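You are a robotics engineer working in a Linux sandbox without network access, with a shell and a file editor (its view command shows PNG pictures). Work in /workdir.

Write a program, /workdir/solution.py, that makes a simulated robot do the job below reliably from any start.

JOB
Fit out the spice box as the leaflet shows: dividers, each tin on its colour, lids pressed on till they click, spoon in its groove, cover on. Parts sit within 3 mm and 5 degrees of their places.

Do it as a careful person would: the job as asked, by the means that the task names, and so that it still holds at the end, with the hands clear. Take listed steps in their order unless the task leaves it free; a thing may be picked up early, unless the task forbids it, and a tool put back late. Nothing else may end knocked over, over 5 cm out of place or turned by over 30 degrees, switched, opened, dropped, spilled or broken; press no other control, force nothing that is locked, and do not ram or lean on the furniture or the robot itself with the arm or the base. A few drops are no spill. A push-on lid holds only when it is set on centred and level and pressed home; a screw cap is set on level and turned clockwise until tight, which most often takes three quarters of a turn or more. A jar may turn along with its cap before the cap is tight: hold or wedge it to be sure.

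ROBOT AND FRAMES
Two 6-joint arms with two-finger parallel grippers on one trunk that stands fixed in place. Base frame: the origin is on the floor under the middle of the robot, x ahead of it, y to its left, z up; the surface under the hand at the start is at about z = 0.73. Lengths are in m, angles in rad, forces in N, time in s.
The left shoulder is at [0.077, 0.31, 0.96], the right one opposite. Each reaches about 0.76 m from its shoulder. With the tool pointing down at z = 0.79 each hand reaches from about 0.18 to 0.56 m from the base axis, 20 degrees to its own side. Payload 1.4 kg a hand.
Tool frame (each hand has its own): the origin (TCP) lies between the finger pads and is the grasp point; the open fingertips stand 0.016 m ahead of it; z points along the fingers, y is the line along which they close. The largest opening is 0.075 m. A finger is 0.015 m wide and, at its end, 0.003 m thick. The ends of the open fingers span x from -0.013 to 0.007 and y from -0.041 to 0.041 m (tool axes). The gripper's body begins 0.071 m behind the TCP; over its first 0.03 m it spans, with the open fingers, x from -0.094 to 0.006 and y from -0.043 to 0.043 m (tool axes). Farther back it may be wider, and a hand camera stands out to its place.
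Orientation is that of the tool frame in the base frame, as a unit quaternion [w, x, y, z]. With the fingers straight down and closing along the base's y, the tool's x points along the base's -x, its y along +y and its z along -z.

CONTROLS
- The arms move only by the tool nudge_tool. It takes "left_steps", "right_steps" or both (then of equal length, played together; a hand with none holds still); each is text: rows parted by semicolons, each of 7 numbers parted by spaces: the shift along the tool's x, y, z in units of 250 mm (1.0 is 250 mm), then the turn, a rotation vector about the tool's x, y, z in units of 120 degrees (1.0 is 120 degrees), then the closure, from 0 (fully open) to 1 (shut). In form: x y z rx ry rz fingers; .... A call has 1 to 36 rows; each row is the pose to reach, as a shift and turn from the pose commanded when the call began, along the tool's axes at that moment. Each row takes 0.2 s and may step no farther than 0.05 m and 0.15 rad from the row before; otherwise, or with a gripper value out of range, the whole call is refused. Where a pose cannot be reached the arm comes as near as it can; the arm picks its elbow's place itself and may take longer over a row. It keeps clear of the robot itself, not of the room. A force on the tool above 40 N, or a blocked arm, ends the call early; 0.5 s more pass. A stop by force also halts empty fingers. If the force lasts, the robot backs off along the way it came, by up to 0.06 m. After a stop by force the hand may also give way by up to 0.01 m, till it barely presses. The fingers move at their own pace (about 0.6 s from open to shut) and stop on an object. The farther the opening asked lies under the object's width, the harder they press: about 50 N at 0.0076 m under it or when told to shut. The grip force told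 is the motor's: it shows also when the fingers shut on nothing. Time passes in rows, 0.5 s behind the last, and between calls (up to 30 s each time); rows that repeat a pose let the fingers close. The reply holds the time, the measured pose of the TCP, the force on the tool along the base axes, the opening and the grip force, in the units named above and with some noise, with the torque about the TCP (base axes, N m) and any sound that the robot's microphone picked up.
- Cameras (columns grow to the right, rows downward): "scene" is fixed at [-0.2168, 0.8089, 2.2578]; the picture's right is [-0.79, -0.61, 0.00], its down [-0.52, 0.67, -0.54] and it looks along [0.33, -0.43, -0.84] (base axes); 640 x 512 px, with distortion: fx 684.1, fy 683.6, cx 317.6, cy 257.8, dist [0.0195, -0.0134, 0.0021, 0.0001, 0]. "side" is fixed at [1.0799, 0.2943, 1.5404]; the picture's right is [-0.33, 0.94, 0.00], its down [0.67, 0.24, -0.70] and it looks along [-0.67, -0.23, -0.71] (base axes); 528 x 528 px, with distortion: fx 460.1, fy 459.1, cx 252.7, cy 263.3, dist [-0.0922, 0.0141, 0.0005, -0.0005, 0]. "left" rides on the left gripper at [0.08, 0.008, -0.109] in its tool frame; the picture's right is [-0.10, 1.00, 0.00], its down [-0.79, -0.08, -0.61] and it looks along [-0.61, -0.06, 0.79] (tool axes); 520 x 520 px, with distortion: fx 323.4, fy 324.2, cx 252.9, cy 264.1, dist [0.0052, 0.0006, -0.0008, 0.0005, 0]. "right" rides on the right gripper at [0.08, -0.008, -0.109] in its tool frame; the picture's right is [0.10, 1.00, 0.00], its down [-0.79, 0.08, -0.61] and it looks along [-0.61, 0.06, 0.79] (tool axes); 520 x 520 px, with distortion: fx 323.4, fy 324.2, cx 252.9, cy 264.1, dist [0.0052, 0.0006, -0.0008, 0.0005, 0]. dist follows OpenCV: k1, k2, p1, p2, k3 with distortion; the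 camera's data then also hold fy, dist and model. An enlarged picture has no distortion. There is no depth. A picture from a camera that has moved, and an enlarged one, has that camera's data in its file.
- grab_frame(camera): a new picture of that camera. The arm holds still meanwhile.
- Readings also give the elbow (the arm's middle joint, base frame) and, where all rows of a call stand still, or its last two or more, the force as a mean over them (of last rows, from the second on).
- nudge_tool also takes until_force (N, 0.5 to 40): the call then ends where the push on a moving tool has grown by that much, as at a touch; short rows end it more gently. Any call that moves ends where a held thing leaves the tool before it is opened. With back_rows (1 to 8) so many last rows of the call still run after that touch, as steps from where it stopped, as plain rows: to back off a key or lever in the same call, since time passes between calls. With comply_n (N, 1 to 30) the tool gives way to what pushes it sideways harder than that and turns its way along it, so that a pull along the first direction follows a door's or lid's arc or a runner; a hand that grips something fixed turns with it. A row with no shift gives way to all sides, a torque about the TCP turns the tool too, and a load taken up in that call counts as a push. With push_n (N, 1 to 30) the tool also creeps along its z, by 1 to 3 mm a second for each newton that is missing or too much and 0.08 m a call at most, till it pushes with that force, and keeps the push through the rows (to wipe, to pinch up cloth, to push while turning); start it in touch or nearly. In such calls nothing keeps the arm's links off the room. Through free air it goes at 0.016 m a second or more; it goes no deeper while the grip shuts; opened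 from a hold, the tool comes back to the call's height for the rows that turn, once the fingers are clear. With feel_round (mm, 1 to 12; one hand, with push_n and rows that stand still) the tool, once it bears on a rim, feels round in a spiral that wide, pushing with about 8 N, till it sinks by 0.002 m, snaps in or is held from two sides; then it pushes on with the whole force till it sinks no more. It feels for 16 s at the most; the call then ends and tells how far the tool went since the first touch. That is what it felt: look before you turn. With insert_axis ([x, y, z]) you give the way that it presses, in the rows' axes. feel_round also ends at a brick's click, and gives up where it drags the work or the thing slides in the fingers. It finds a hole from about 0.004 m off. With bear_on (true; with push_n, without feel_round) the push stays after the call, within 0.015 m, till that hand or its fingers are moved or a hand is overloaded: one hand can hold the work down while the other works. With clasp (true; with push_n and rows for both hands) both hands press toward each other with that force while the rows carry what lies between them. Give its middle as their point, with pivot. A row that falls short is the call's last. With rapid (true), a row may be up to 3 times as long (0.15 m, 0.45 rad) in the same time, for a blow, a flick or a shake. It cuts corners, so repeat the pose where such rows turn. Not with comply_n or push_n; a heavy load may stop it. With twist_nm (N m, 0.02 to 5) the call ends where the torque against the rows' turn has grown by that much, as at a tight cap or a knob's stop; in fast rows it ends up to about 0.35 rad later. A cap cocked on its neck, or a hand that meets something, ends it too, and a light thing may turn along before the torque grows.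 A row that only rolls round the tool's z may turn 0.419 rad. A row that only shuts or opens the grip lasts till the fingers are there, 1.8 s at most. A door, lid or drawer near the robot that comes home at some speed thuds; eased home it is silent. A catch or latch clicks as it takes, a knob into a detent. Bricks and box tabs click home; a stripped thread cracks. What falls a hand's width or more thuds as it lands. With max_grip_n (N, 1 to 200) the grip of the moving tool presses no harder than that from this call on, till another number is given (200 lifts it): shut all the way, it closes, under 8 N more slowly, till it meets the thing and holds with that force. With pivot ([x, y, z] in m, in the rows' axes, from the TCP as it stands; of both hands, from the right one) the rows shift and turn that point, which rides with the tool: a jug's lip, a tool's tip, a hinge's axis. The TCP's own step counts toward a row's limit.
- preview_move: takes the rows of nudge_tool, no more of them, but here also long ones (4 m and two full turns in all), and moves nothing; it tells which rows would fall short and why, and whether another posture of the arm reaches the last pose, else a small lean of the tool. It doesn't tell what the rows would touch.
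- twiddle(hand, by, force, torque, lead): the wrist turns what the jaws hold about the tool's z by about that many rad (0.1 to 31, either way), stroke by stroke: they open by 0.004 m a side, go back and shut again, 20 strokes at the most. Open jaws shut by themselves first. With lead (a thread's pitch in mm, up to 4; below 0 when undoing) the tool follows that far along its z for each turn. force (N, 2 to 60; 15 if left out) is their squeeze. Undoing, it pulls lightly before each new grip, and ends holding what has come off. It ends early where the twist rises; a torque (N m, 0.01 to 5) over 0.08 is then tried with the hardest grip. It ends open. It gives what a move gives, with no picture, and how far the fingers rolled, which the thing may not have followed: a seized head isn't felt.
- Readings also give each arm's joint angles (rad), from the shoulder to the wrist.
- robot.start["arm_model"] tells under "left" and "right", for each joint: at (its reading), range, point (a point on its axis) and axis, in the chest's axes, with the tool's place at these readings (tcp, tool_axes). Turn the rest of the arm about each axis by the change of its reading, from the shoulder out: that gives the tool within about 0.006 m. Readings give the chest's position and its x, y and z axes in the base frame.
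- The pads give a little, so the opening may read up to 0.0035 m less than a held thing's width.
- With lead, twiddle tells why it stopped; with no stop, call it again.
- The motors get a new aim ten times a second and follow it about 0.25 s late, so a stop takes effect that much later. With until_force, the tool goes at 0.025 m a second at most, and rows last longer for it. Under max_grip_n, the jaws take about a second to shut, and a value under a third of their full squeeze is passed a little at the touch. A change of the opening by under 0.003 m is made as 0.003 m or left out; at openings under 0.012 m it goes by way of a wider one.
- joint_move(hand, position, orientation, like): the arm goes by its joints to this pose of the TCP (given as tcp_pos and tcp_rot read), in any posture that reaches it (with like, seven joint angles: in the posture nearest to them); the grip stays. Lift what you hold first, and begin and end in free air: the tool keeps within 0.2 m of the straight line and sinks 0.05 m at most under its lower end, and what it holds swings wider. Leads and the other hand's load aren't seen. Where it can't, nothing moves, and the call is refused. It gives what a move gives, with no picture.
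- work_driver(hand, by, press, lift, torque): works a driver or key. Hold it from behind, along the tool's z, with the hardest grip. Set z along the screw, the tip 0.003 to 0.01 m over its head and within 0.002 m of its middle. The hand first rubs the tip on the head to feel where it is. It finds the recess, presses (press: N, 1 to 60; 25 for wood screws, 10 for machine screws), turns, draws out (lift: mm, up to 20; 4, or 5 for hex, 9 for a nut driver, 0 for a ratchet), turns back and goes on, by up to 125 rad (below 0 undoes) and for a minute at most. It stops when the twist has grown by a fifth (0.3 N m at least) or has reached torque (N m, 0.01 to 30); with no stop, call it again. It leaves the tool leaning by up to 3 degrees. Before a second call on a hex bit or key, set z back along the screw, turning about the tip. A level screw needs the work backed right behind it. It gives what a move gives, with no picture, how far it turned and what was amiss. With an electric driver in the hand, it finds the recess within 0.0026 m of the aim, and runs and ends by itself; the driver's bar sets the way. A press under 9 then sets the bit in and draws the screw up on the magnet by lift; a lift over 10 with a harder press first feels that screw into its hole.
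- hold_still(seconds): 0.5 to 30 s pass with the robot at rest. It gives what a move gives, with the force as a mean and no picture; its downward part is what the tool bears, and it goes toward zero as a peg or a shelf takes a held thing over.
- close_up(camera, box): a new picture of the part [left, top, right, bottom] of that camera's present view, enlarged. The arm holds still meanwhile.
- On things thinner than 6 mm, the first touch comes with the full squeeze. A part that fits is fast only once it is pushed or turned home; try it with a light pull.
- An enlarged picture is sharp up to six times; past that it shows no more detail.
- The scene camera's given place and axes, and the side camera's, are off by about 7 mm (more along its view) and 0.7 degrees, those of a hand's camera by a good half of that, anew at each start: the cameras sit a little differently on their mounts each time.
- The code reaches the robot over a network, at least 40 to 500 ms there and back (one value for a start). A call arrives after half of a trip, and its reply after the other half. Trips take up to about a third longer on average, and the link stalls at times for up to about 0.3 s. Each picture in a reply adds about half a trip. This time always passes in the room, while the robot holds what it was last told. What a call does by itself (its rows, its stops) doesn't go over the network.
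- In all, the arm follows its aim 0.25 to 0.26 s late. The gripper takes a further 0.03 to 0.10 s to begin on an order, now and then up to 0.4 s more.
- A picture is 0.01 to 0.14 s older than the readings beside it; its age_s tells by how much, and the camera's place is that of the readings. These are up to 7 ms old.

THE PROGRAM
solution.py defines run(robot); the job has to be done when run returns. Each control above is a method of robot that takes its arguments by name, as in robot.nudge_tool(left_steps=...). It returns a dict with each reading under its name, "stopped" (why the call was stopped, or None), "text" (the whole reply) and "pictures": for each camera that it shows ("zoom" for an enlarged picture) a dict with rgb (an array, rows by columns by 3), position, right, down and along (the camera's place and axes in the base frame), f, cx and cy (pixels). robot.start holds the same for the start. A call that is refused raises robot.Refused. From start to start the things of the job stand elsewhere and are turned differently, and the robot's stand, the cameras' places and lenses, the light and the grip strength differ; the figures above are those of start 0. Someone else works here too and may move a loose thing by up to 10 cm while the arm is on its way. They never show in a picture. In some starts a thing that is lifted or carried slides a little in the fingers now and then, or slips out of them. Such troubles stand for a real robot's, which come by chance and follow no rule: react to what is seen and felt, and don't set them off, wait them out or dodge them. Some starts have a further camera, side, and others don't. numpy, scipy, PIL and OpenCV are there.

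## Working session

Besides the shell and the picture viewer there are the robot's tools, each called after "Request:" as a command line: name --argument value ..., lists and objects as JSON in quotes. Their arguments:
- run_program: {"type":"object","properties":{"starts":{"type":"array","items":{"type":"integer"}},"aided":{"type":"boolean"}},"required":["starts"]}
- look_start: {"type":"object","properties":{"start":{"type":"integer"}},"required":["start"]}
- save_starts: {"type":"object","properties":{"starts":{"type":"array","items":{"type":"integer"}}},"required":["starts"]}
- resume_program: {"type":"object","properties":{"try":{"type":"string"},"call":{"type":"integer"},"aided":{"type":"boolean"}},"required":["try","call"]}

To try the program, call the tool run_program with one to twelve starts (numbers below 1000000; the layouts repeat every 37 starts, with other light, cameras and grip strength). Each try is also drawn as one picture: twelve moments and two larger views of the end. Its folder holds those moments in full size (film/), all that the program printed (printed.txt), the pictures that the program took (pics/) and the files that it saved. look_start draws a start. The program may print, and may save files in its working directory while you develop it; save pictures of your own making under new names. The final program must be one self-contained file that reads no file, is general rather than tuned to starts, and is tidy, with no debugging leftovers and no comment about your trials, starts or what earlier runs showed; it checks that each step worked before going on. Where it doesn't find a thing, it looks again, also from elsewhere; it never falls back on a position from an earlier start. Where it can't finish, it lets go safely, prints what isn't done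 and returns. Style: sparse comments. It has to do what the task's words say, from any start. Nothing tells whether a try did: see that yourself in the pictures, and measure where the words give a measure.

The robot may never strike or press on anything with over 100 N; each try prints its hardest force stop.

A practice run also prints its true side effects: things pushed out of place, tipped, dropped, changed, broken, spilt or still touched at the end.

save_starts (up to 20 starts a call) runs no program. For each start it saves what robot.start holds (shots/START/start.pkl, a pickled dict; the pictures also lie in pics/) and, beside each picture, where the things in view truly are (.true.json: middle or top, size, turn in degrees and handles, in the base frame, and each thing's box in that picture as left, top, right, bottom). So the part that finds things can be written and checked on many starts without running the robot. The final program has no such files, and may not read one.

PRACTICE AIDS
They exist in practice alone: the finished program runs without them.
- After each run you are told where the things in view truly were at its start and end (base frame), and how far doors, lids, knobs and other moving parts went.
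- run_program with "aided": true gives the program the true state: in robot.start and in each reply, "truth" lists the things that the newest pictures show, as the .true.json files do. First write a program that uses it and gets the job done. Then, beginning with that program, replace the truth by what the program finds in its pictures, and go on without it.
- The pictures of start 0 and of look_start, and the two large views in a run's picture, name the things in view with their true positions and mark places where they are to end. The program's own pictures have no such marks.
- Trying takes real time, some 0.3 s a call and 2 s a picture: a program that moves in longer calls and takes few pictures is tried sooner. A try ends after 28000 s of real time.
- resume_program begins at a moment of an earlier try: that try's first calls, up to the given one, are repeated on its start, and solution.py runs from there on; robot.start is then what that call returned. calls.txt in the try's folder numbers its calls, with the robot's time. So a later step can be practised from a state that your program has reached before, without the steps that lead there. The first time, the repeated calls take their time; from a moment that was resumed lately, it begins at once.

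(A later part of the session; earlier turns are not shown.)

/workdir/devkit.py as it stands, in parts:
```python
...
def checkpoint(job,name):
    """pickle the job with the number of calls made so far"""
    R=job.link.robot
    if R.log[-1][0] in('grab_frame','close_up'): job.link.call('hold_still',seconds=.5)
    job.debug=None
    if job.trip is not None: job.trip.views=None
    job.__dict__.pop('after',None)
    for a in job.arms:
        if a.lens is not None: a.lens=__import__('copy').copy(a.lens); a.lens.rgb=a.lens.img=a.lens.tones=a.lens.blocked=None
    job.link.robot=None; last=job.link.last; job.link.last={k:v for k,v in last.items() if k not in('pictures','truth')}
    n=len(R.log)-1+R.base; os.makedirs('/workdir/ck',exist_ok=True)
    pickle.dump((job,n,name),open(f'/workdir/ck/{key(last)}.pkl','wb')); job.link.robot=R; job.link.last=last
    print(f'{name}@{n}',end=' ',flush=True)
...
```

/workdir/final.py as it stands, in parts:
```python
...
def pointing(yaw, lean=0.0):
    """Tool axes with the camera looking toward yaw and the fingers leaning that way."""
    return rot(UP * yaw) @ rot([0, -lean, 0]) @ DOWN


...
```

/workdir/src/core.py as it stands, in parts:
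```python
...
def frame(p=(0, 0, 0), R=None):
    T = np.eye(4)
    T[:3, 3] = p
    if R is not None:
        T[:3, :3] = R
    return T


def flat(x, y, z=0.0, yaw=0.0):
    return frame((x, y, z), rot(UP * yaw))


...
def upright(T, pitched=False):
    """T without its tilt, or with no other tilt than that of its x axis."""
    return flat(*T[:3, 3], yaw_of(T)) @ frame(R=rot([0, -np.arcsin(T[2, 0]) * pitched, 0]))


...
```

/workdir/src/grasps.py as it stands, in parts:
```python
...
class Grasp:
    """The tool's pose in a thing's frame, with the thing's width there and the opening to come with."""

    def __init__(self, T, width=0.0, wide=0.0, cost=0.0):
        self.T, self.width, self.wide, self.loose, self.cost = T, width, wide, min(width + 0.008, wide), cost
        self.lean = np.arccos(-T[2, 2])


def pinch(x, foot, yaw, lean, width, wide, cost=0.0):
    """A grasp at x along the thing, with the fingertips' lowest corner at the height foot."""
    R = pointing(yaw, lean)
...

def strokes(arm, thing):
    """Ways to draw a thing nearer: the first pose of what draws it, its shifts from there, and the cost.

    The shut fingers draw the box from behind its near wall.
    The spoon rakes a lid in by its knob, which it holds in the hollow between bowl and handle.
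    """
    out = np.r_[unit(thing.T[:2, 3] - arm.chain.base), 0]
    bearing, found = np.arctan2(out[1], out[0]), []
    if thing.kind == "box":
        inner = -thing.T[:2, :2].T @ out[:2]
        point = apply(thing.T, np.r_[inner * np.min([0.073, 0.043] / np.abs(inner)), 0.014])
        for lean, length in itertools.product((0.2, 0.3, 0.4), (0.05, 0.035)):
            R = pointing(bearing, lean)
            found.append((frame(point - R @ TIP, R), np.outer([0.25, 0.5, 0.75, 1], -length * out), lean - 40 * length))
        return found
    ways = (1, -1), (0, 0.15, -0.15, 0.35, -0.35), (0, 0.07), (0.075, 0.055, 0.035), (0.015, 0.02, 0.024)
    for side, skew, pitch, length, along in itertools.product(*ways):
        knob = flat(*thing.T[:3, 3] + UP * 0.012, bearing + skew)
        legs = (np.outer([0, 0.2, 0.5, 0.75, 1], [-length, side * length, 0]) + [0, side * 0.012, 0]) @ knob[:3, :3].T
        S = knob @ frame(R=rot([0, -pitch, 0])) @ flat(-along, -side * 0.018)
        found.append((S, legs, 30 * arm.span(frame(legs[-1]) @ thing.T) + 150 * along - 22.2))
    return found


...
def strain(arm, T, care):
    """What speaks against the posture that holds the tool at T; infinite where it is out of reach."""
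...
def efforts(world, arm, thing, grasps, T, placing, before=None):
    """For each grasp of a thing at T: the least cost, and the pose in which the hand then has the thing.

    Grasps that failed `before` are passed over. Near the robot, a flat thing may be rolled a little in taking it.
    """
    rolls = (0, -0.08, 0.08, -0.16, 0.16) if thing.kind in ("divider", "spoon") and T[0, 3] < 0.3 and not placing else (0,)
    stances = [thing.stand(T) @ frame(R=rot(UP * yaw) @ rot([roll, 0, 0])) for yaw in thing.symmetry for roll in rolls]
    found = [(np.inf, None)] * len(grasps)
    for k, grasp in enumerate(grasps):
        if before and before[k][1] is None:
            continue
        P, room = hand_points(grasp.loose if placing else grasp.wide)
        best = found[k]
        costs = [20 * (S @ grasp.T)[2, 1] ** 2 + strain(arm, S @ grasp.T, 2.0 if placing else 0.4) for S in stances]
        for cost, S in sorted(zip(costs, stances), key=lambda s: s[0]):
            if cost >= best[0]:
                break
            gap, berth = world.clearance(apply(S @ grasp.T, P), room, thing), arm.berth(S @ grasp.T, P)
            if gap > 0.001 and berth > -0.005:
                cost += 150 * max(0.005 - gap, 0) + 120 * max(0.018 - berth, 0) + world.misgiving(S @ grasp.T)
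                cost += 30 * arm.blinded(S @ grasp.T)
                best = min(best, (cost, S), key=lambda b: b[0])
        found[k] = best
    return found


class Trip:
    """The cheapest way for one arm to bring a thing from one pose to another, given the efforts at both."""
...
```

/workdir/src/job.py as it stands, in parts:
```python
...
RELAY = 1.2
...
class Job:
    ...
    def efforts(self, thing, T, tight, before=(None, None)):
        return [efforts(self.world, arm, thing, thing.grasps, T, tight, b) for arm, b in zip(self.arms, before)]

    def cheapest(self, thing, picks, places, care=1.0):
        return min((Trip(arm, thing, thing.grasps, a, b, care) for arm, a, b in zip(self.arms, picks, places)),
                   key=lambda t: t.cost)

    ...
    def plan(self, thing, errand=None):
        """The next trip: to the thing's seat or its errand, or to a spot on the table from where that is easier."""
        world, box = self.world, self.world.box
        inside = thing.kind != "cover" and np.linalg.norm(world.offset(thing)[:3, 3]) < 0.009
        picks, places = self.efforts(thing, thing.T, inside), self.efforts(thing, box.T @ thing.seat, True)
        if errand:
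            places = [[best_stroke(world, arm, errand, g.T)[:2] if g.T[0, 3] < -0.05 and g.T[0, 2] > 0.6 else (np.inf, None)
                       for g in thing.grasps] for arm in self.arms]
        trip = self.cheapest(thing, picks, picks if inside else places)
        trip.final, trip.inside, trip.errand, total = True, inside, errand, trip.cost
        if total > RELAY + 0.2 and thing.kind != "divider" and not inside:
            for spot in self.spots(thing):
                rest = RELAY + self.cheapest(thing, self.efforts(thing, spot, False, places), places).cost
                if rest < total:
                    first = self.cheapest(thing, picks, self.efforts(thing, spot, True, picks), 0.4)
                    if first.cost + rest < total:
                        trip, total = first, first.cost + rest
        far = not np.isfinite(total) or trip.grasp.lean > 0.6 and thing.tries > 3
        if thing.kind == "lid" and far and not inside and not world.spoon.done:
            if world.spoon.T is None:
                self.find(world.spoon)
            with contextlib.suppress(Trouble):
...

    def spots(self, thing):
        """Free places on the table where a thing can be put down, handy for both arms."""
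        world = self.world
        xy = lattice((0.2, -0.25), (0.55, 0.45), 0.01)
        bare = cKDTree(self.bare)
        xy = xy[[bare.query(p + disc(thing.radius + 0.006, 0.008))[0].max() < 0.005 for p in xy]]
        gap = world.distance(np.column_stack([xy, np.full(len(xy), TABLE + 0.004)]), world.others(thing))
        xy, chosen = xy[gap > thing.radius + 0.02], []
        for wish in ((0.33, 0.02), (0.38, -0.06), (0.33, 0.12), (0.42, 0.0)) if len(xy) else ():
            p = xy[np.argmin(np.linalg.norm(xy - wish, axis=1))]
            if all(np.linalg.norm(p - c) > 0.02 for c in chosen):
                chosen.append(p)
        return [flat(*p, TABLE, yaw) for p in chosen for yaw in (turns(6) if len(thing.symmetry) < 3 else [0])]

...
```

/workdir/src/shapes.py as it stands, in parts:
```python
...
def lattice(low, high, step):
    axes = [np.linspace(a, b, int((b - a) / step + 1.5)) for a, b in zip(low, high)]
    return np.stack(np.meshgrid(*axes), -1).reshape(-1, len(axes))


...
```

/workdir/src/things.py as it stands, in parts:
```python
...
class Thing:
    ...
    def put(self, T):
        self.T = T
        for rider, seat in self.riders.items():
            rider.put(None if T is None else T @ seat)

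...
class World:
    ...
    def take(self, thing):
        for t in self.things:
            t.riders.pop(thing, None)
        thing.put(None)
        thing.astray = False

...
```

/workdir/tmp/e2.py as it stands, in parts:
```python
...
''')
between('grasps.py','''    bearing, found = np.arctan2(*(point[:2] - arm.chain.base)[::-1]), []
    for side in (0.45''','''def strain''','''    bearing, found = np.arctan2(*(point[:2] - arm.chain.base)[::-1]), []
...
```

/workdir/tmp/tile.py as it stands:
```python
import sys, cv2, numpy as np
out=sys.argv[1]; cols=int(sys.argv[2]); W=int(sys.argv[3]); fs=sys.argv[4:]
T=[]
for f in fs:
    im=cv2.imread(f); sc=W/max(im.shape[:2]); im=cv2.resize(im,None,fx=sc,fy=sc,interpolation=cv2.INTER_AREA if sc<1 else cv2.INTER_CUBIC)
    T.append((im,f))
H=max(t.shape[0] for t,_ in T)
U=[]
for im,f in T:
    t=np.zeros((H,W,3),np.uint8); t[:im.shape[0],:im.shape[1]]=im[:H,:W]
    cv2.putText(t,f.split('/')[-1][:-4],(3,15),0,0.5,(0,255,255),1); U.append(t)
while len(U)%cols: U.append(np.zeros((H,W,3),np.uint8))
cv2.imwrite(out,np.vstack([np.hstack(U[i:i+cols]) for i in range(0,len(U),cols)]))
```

```bash
cd /workdir; sed -i 's/    job.debug=None/    job.debug=None; job.world.tried=[]/' devkit.py; for s in 1 3 7 12; do echo == $s; sed -n '/DROP/,$p' runs/045_start$s/notes.txt | grep -v "obs\|self/" | cut -c1-120 | head -22; done
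```

```text
== 1
DROP red tin c 143
TROUBLE the right hand has lost its hold c 144
   guess 0.76 0.36 gap 0 [ 324.6 -145.5   23.7] tilt 90 0.54/25 0.42/50
   guess 0.74 0.72 gap -1 [ 341.2 -110.9   23.9] tilt 90 1.00/25 0.96/45
   guess 0.71 0.11 gap -5 [ 339.6 -117.8   21.8] tilt 72 0.41/11 0.23/15
   guess 0.70 0.27 gap 0 [ 323.2 -143.6   23.7] tilt 87 0.43/19 0.43/53
   guess 0.70 0.03 gap -13 [ 316.7 -113.8   22.6] tilt 64 0.14/3 0.18/11
   guess 0.69 0.19 gap 5 [ 313.9 -126.5   29.4] tilt 89 0.49/22 0.25/13
 find red tin 0 2 0.00 0.72 True c 149
TROUBLE the red tin is out of reach c 149
   guess 0.50 0.31 gap -1 [ 342.3 -111.8   23.1] tilt 90 0.71/82 0.52/34
   guess 0.50 0.09 gap -2 [ 342.4 -106.8    8.8] tilt 4 0.20/25 0.18/20
   guess 0.76 0.27 gap 3 [ 325.7 -156.7   33.4] tilt 100 0.52/26 0.30/15
   guess 0.71 0.42 gap -1 [ 325.3 -146.    22.8] tilt 89 0.56/28 0.62/32
   guess 0.70 0.07 gap -7 [ 332.1 -140.1   13.2] tilt 70 0.26/14 0.12/14
   guess 0.69 0.39 gap -1 [ 325.3 -146.1   22.9] tilt 90 0.55/29 0.60/31
   guess 0.69 0.40 gap -1 [ 325.2 -145.9   22.8] tilt 89 0.57/29 0.60/31
   guess 0.66 0.10 gap -2 [ 321.7 -131.4   18.3] tilt 71 0.34/18 0.15/11
 find red tin 0 2 0.00 0.42 True c 153
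TROUBLE the red tin is out of reach c 153
   guess 0.50 0.32 gap -2 [ 324.9 -145.8   22. ] tilt 90 0.59/30 0.69/35
   guess 0.50 0.13 gap -5 [ 323.7 -148.5    7.6] tilt 4 0.22/24 0.29/34
== 3
DROP red tin c 144
TROUBLE the right hand has lost its hold c 145
   guess 0.75 0.41 gap 2 [ 527.6 -149.7   25.9] tilt 91 0.69/36 0.62/16
   guess 0.68 0.26 gap -5 [ 537.7 -155.4   17.5] tilt 82 0.34/18 0.55/23
   guess 0.68 0.11 gap 1 [ 551.5 -129.8    5.5] tilt 28 0.24/31 0.28/8
   guess 0.68 0.10 gap 12 [ 552.1 -136.9   16.7] tilt 29 0.25/30 0.12/7
   guess 0.67 0.13 gap 8 [ 517.1 -139.5   30.8] tilt 84 0.36/18 0.42/8
   guess 0.67 0.13 gap 9 [ 562.5 -127.7   22.4] tilt 51 0.36/26 0.22/2
 find red tin 0 2 0.00 0.41 True c 151
TROUBLE the red tin is out of reach c 151
   guess 0.50 0.28 gap -3 [ 533.7 -154.1   21.3] tilt 91 0.57/29 0.56/28
   guess 0.50 0.10 gap 8 [ 528.3 -149.5    7.3] tilt 2 0.28/35 0.15/19
   guess 0.71 0.00 gap -9 [ 537.4 -149.3   15.2] tilt 91 0.38/19 0.31/16
   guess 0.69 0.21 gap -5 [ 536.8 -155.7   17.6] tilt 82 0.49/26 0.24/12
   guess 0.68 0.09 gap 4 [ 557.6 -149.7   12.9] tilt 39 0.22/26 0.11/8
   guess 0.67 0.18 gap -9 [ 545.3 -148.9   10. ] tilt 66 0.33/17 0.39/20
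   guess 0.65 0.13 gap 9 [ 542.2 -155.4   16.6] tilt 35 0.20/25 0.20/26
   guess 0.65 0.00 gap -9 [ 557.3 -130.8   13.3] tilt 82 0.16/8 0.22/11
 find red tin 0 2 0.00 0.28 True c 156
TROUBLE the red tin is out of reach c 156
   guess 0.50 0.29 gap -0 [ 531.1 -155.3   24.4] tilt 92 0.58/29 0.56/28
   guess 0.50 0.12 gap 8 [ 537.4 -154.3    8.6] tilt 8 0.24/30 0.25/32
== 7
DROP yellow tin c 180
TROUBLE the left hand has lost its hold c 181
   guess 0.73 0.32 gap 4 [413.4 108.3  51.7] tilt 101 0.50/25 0.38/28
   guess 0.72 0.07 gap -5 [452.   86.6   4.9] tilt 22 0.15/17 0.14/17
   guess 0.71 0.07 gap -5 [463.6  97.5 -11.2] tilt 2 0.22/16 0.14/9
   guess 0.69 0.07 gap -5 [449.   94.3   7.6] tilt 23 0.15/14 0.16/19
   guess 0.68 0.09 gap -4 [454.3  75.   11.9] tilt 46 0.14/14 0.22/20
   guess 0.68 0.42 gap 1 [412.9  98.7  34.9] tilt 89 0.70/37 0.56/49
 find yellow tin 0 2 0.00 0.42 True c 186
TROUBLE the yellow tin is out of reach c 186
   guess 0.50 0.36 gap -1 [412.3  98.8  33.5] tilt 91 0.74/35 0.71/37
   guess 0.50 0.13 gap -1 [415.3  98.2   4. ] tilt 4 0.23/25 0.29/34
   guess 0.77 0.49 gap 1 [413.1 100.5  38. ] tilt 96 0.73/38 0.54/27
   guess 0.71 0.51 gap -0 [412.3  98.6  33.7] tilt 90 0.75/36 0.69/35
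   guess 0.69 0.07 gap -5 [465.6  89.7   0. ] tilt 22 0.17/16 0.15/14
   guess 0.69 0.46 gap -2 [415.   96.8  30.6] tilt 86 0.70/35 0.64/34
   guess 0.67 0.16 gap -5 [425.2  92.2  31.2] tilt 103 0.29/13 0.40/20
   guess 0.67 0.04 gap 1 [407.6  93.7  40.1] tilt 60 0.13/16 0.10/5
 find yellow tin 0 2 0.00 0.51 True c 190
TROUBLE the yellow tin is out of reach c 190
   guess 0.50 0.34 gap 1 [412.2  99.7  35.3] tilt 91 0.71/36 0.64/32
   guess 0.50 0.10 gap -1 [411.2  95.8   8.8] tilt 4 0.19/21 0.26/30
== 12
DROP red tin c 152
TROUBLE the right hand has lost its hold c 153
   guess 0.73 0.55 gap -0 [331.3  -2.4  23.6] tilt 90 0.82/41 0.67/29
   guess 0.71 0.11 gap -8 [335.8 -15.4  10.7] tilt 65 0.22/11 0.37/15
   guess 0.70 0.17 gap -1 [337.1  -4.7  19.7] tilt 73 0.37/19 0.36/15
   guess 0.70 0.51 gap -0 [331.3  -2.5  23.5] tilt 89 0.81/43 0.65/28
   guess 0.67 0.11 gap -4 [367.  -27.6  17.6] tilt 78 0.22/26 0.23/11
   guess 0.67 0.11 gap -6 [335.6 -25.7   8.6] tilt 53 0.26/23 0.25/10
 find red tin 0 2 0.00 0.55 True c 159
red tin right relay cost 4.03 lean 50 bend 1.72 2.01 t 344.3 call 159
 seen 0.61/44 1.9 -0.7 0.8 1.0 -0.0 0.0 z 23.5 c 162
 seen 0.75/70 -1.7 -2.7 -2.2 0.0 0.2 0.0 z 20.5 c 164
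 down 12.4 [-6.5, -7.5, 25.0]
TROUBLE a finger stands on something beside the red tin c 164
TROUBLE the red tin is out of reach c 165
   guess 0.50 0.36 gap -2 [330.8  -0.4  22. ] tilt 91 0.80/41 0.64/81
   guess 0.50 0.09 gap -5 [327.   -0.5  14.5] tilt 5 0.23/26 0.16/20
   guess 0.76 0.43 gap 3 [347.9 -40.8  27.9] tilt 92 0.50/26 0.64/32
   guess 0.72 0.00 gap 63 [387.2 158.4 104.4] tilt 33 0.38/20 0.00/0
   guess 0.71 0.00 gap 66 [399.9 163.3 115.1] tilt 52 0.41/20 0.00/0
   guess 0.70 0.43 gap -2 [346.2 -35.6  21.3] tilt 89 0.60/30 0.62/31
   guess 0.70 0.00 gap 68 [376.  155.6 102.2] tilt 14 0.41/20 0.00/0
```

```bash
cd /workdir; for s in 0 1 3 6 7 10 12 14 15; do echo == $s $(grep -E "DROP| find|TROUBLE| cost " runs/045_start$s/notes.txt | sed -n '/DROP/,$p' | sed 's/lean.*//; s/TROUBLE the/!/; s/ c [0-9]*//; s/tin //; s/hand has lost its hold//' | head -16 | tr '\n' ';' | cut -c1-520); done; ./py tmp/tile.py tmp/o.png 2 780 runs/045_start1/d0149.png runs/045_start1/d0153.png runs/045_start3/d0151.png runs/045_start7/d0190.png runs/045_start12/d0159.png runs/045_start12/d0164.png
```

```text
== 0 DROP red tin;! right ; find red 0 2 0.00 0.51 True;red left final cost 13.08 ;! fingers do not get to the red tin;red left final cost 16.28 ;! red is not where it was; find red 0 2 0.23 0.63 True;red left final cost 1.20 ;
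== 1 DROP red tin;! right ; find red 0 2 0.00 0.72 True;! red is out of reach; find red 0 2 0.00 0.42 True;! red is out of reach; find red 0 2 0.00 0.48 True;! red is out of reach; find red 0 2 0.00 0.44 True;! red is out of reach; find red 0 2 0.00 0.43 True;! red is out of reach; find red 0 2 0.00 0.45 True;! red is out of reach; find red 0 2 0.00 0.43 True;! red is out of reach;
== 3 DROP red tin;! right ; find red 0 2 0.00 0.41 True;! red is out of reach; find red 0 2 0.00 0.28 True;! red is out of reach; find red 0 2 0.00 0.35 True;! red is out of reach; find red 0 2 0.00 0.42 True;! red is out of reach; find red 0 2 0.00 0.29 True;! red is out of reach; find red 0 2 0.00 0.42 True;! red is out of reach; find red 0 2 0.00 0.44 True;! red is out of reach;
== 6 DROP blue tin;! left ; find blue 0 2 0.00 0.00 False; find blue 1 4 0.00 0.00 False; find blue 2 6 0.00 0.00 False; find blue 3 8 0.00 0.20 True;blue left relay cost 3.10 ;! blue is not where it was; find blue 0 2 0.00 0.00 False; find blue 1 4 0.00 0.00 False; find blue 2 6 0.00 0.00 False; find blue 3 8 0.00 0.23 True;blue left relay cost 4.91 ;! blue is not where it was; find blue 0 2 0.00 0.00 False; find blue 1 4 0.00 0.00 False;
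== 7 DROP yellow tin;! left ; find yellow 0 2 0.00 0.42 True;! yellow is out of reach; find yellow 0 2 0.00 0.51 True;! yellow is out of reach; find yellow 0 2 0.00 0.47 True;! yellow is out of reach; find yellow 0 2 0.00 0.50 True;! yellow is out of reach; find yellow 0 2 0.00 0.55 True;! yellow is out of reach; find yellow 0 2 0.00 0.51 True;! yellow is out of reach; find yellow 0 2 0.00 0.53 True;! yellow is out of reach;
== 10 DROP blue tin;! left ; find blue 0 2 0.55 0.49 False;blue left final cost 0.21 ;
== 12 DROP red tin;! right ; find red 0 2 0.00 0.55 True;red right relay cost 4.03 ;TROUBLE a finger stands on something beside the red tin;! red is out of reach; find red 0 2 0.00 0.43 True;! red is out of reach; find red 0 2 0.00 0.41 True;! red is out of reach; find red 0 2 0.00 0.42 True;! red is out of reach; find red 0 2 0.00 0.48 True;! red is out of reach; find red 0 2 0.00 0.43 True;! red is out of reach;
== 14 DROP red tin;! left ; find red 0 2 0.00 0.52 True;! red is out of reach; find red 0 2 0.00 0.61 True;! red is out of reach; find red 0 2 0.00 0.62 True;! red is out of reach; find red 0 2 0.00 0.59 True;! red is out of reach; find red 0 2 0.00 0.63 True;! red is out of reach; find red 0 2 0.00 0.60 True;! red is out of reach; find red 0 2 0.00 0.60 True;! red is out of reach;
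== 15 DROP yellow tin;! right ; find yellow 0 2 0.61 0.62 False;yellow left final cost 0.40 ;
```

View /workdir/tmp/o.png

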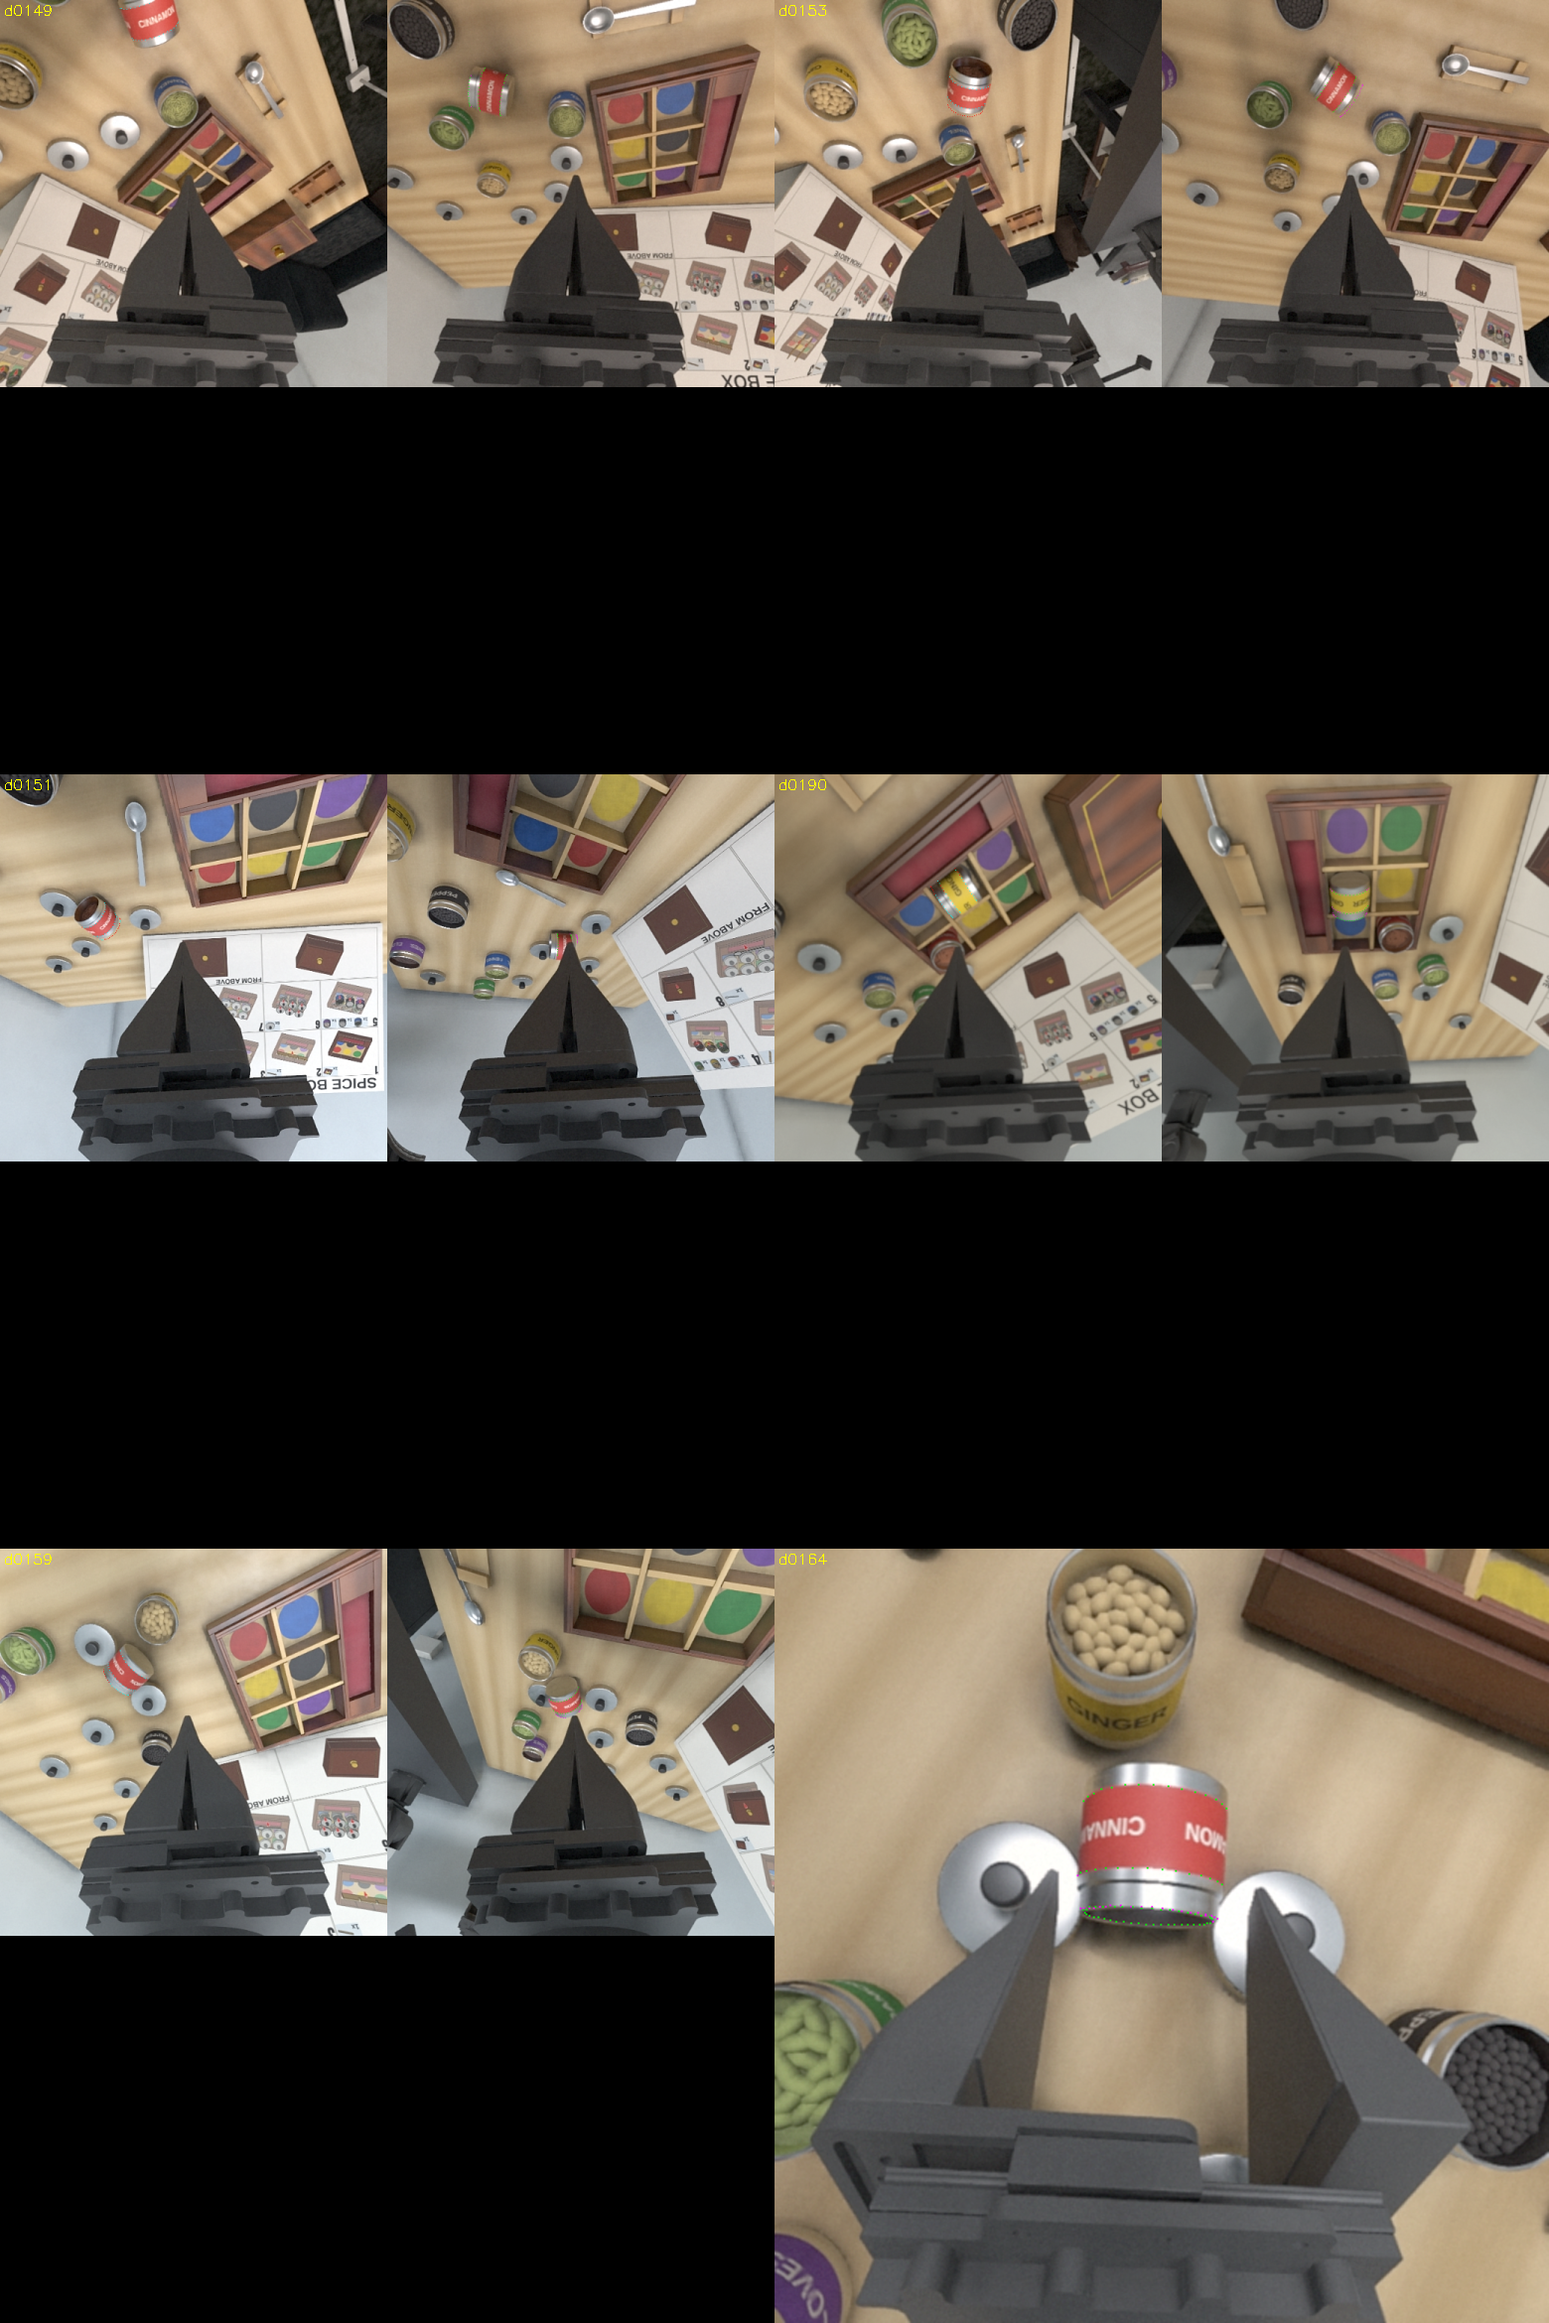

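```bash
cd /workdir; cat > tmp/e6.py <<'E'
from tmp.ed import *
sub('grasps.py','''    """The tool's pose in a thing's frame, with the thing's width there and the opening to come with."""

    def __init__(self, T, width=0.0, wide=0.0, cost=0.0):
        self.T, self.width, self.wide, self.loose, self.cost = T, width, wide, min(width + 0.008, wide), cost
        self.lean = np.arccos(-T[2, 2])
''','''    """The tool's pose in a thing's frame, with the thing's width there and the opening to come with.

    The thing is set down at the pose `slant` from the one in which it is to come to rest.
    """

    def __init__(self, T, width=0.0, wide=0.0, cost=0.0, slant=np.eye(4)):
        self.T, self.width, self.wide, self.loose, self.cost = T, width, wide, min(width + 0.008, wide), cost
        self.lean, self.slant = np.arccos(-T[2, 2]), slant
''')
sub('grasps.py','''def strokes(arm, thing):''','''def righting_grasps(thing):
    """Grasps across a tin or a lid that has toppled; let go at a slant on the edge of its foot, it rocks upright."""
    z, r, most = (0.029, 0.0235, 0.55) if thing.kind == "tin" else (0.004, 0.025, 0.85)
    grasps = []
    for side, lean, slant in itertools.product((1, -1), (0.2, 0.5, 0.7, 0.85), (0.5 * most, most)):
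        R, edge = pointing(0, side * (lean + slant)), flat(side * r, 0)
        grasps.append(Grasp(frame([0, 0, z] - R @ [0, 0, 0.0115], R), 2 * r, 2 * r + 0.014, slant + lean,
                            edge @ frame(R=rot([0, side * slant, 0])) @ inv(edge)))
    return grasps


def strokes(arm, thing):''')
sub('grasps.py','''        costs = [20 * (S @ grasp.T)[2, 1] ** 2 + strain(arm, S @ grasp.T, 2.0 if placing else 0.4) for S in stances]
        for cost, S in sorted(zip(costs, stances), key=lambda s: s[0]):
''','''        poses = [S @ grasp.slant if placing else S for S in stances]
        costs = [20 * (S @ grasp.T)[2, 1] ** 2 + strain(arm, S @ grasp.T, 2.0 if placing else 0.4) for S in poses]
        for cost, S in sorted(zip(costs, poses), key=lambda s: s[0]):
''')
sub('job.py','''        trip = self.cheapest(thing, picks, picks if inside else places)
''','''        trip = self.cheapest(thing, picks, picks if inside else places)
        if thing.astray and thing.kind in ("tin", "lid") and thing.T[2, 2] < 0.9:
            righting = self.righting(thing)
            if righting.cost + RELAY < trip.cost:
                return righting
''')
sub('job.py','''    def spots(self, thing):''','''    def righting(self, thing):
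        """The trip that stands a toppled thing up again on the table."""
        grasps, trips = righting_grasps(thing), []
        for arm in self.arms:
            picks = efforts(self.world, arm, thing, grasps, thing.T, False)
            trips += [Trip(arm, thing, grasps, picks, efforts(self.world, arm, thing, grasps, spot, True, picks))
                      for spot in self.spots(thing) or [flat(*thing.T[:2, 3], TABLE)]]
        return min(trips, key=lambda trip: trip.cost)

    def spots(self, thing):''')
E
./py tmp/e6.py; cat > tmp/t2.py <<'E'
from tmp.ck import *
J=at('045_start3','d2'); W=J.world; th=W.tins[0] if len(sys.argv)<2 else W.lids[0]
for t in W.tins+W.lids+[W.spoon]: W.take(t)
J.bare=lattice((.18,-.4),(.6,0.5),.004); t0=time.time()
for xy in [(.25,-.1),(.33,-.3),(.35,0),(.45,-.15),(.55,-.1),(.3,.2)]:
    row=[]
    for a in np.radians(np.arange(0,360,30)):
        th.astray=True
        th.put(flat(*xy,TABLE+.0237,a)@frame(R=rot([0,np.pi/2,0]))@flat(0,0,-.021) if th.kind=='tin' else flat(*xy,TABLE+.0222,a)@frame(R=rot([0,2.45,0])))
        t=J.righting(th); row.append('%s%4.1f/%+.0f'%(t.arm.name[0],t.cost,np.degrees(np.arctan2(t.grasp.T[0,2],-t.grasp.T[2,2]))) if np.isfinite(t.cost) else '    -    ')
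    print(xy,*row)
print(time.time()-t0)
E
./py tmp/t2.py; ./py tmp/t2.py lid
```

```text
(0.25, -0.1) r 0.9/+44 r 1.0/+56 l 0.8/-43 l 0.8/-43 r 2.1/-80 r 8.1/-80     -     l 4.3/-80 r 2.6/-80 r 0.9/-43 r 0.8/+43 r 0.8/+43
(0.33, -0.3) r 1.0/+56 r 1.0/+56 r 0.8/+43 r 0.8/+43 r 0.8/+43 r 1.2/-64 r 1.3/-72 r 1.2/-64 r 1.4/-72 r 1.5/+80 r 1.4/+80 r 1.0/+56
(0.35, 0) r 2.8/+80 l 1.5/-72 l 6.6/-60 l 6.2/-44 l 2.5/-43 l 0.8/-43 l 0.8/-43 r 0.8/-43 r 0.8/-43 r 6.2/-43 r 6.4/-43 r 3.8/-64
(0.45, -0.15) r 1.8/+80 r 2.1/+80 r 1.5/+80 r 1.3/+64 l 1.0/-56 l 0.8/-43 r 0.8/-43 r 0.8/-43 r 0.8/-43 r 0.9/+43 r 1.1/+56 r 1.5/+80
(0.55, -0.1)     -     l 7.2/-80 l 6.2/-56 l 2.7/-56 l 2.5/-56 r 1.1/-56 r 0.8/-43 r 0.8/-43 r 0.8/-43 r 0.9/-43 r 2.7/-60 r 7.0/+80
(0.3, 0.2) l 1.1/+64 l 1.1/+60 l 1.0/+56 l 0.9/-43 l 0.9/-43 l 1.4/-80 l 1.4/-80 l 1.5/-80 r 0.8/-43 l 0.8/+43 l 1.1/+64 l 1.1/+64
103.24079179763794
(0.25, -0.1) r 1.7/+97 l 1.9/+97 l 1.9/-89 l 1.6/-89 l 2.4/-97     -         -         -     r 2.5/-97 r 1.7/-89 r 1.8/+97 r 1.7/+97
(0.33, -0.3)     -     r 1.8/+97 r 1.7/+97 r 1.7/+97 r 1.7/-89 r 1.9/-97 r 4.0/-97 r 1.9/-97 r 3.0/-97     -         -     r 1.8/+97
(0.35, 0)     -         -         -         -     l 3.9/-97 l 1.6/-89 l 1.6/-89 r 1.6/-89 r 1.9/-89     -         -         -    
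(0.45, -0.15)     -         -         -         -     l 2.7/-97 l 1.6/-89 r 1.6/-89 r 1.6/-89 r 1.7/-89 r 1.7/-89 r 1.9/+97     -    
(0.55, -0.1)     -         -         -         -         -     r 2.5/-97 r 1.6/-89 r 1.6/-89 r 1.7/-89 r 1.8/-89 r 2.8/-97     -    
(0.3, 0.2)     -         -     l 4.5/-97 l 2.0/-97 l 1.8/-89 l 3.9/-97     -     r 3.9/-97 r 1.6/-89 r 1.6/-89 r 4.0/-97     -    
81.20141506195068
```

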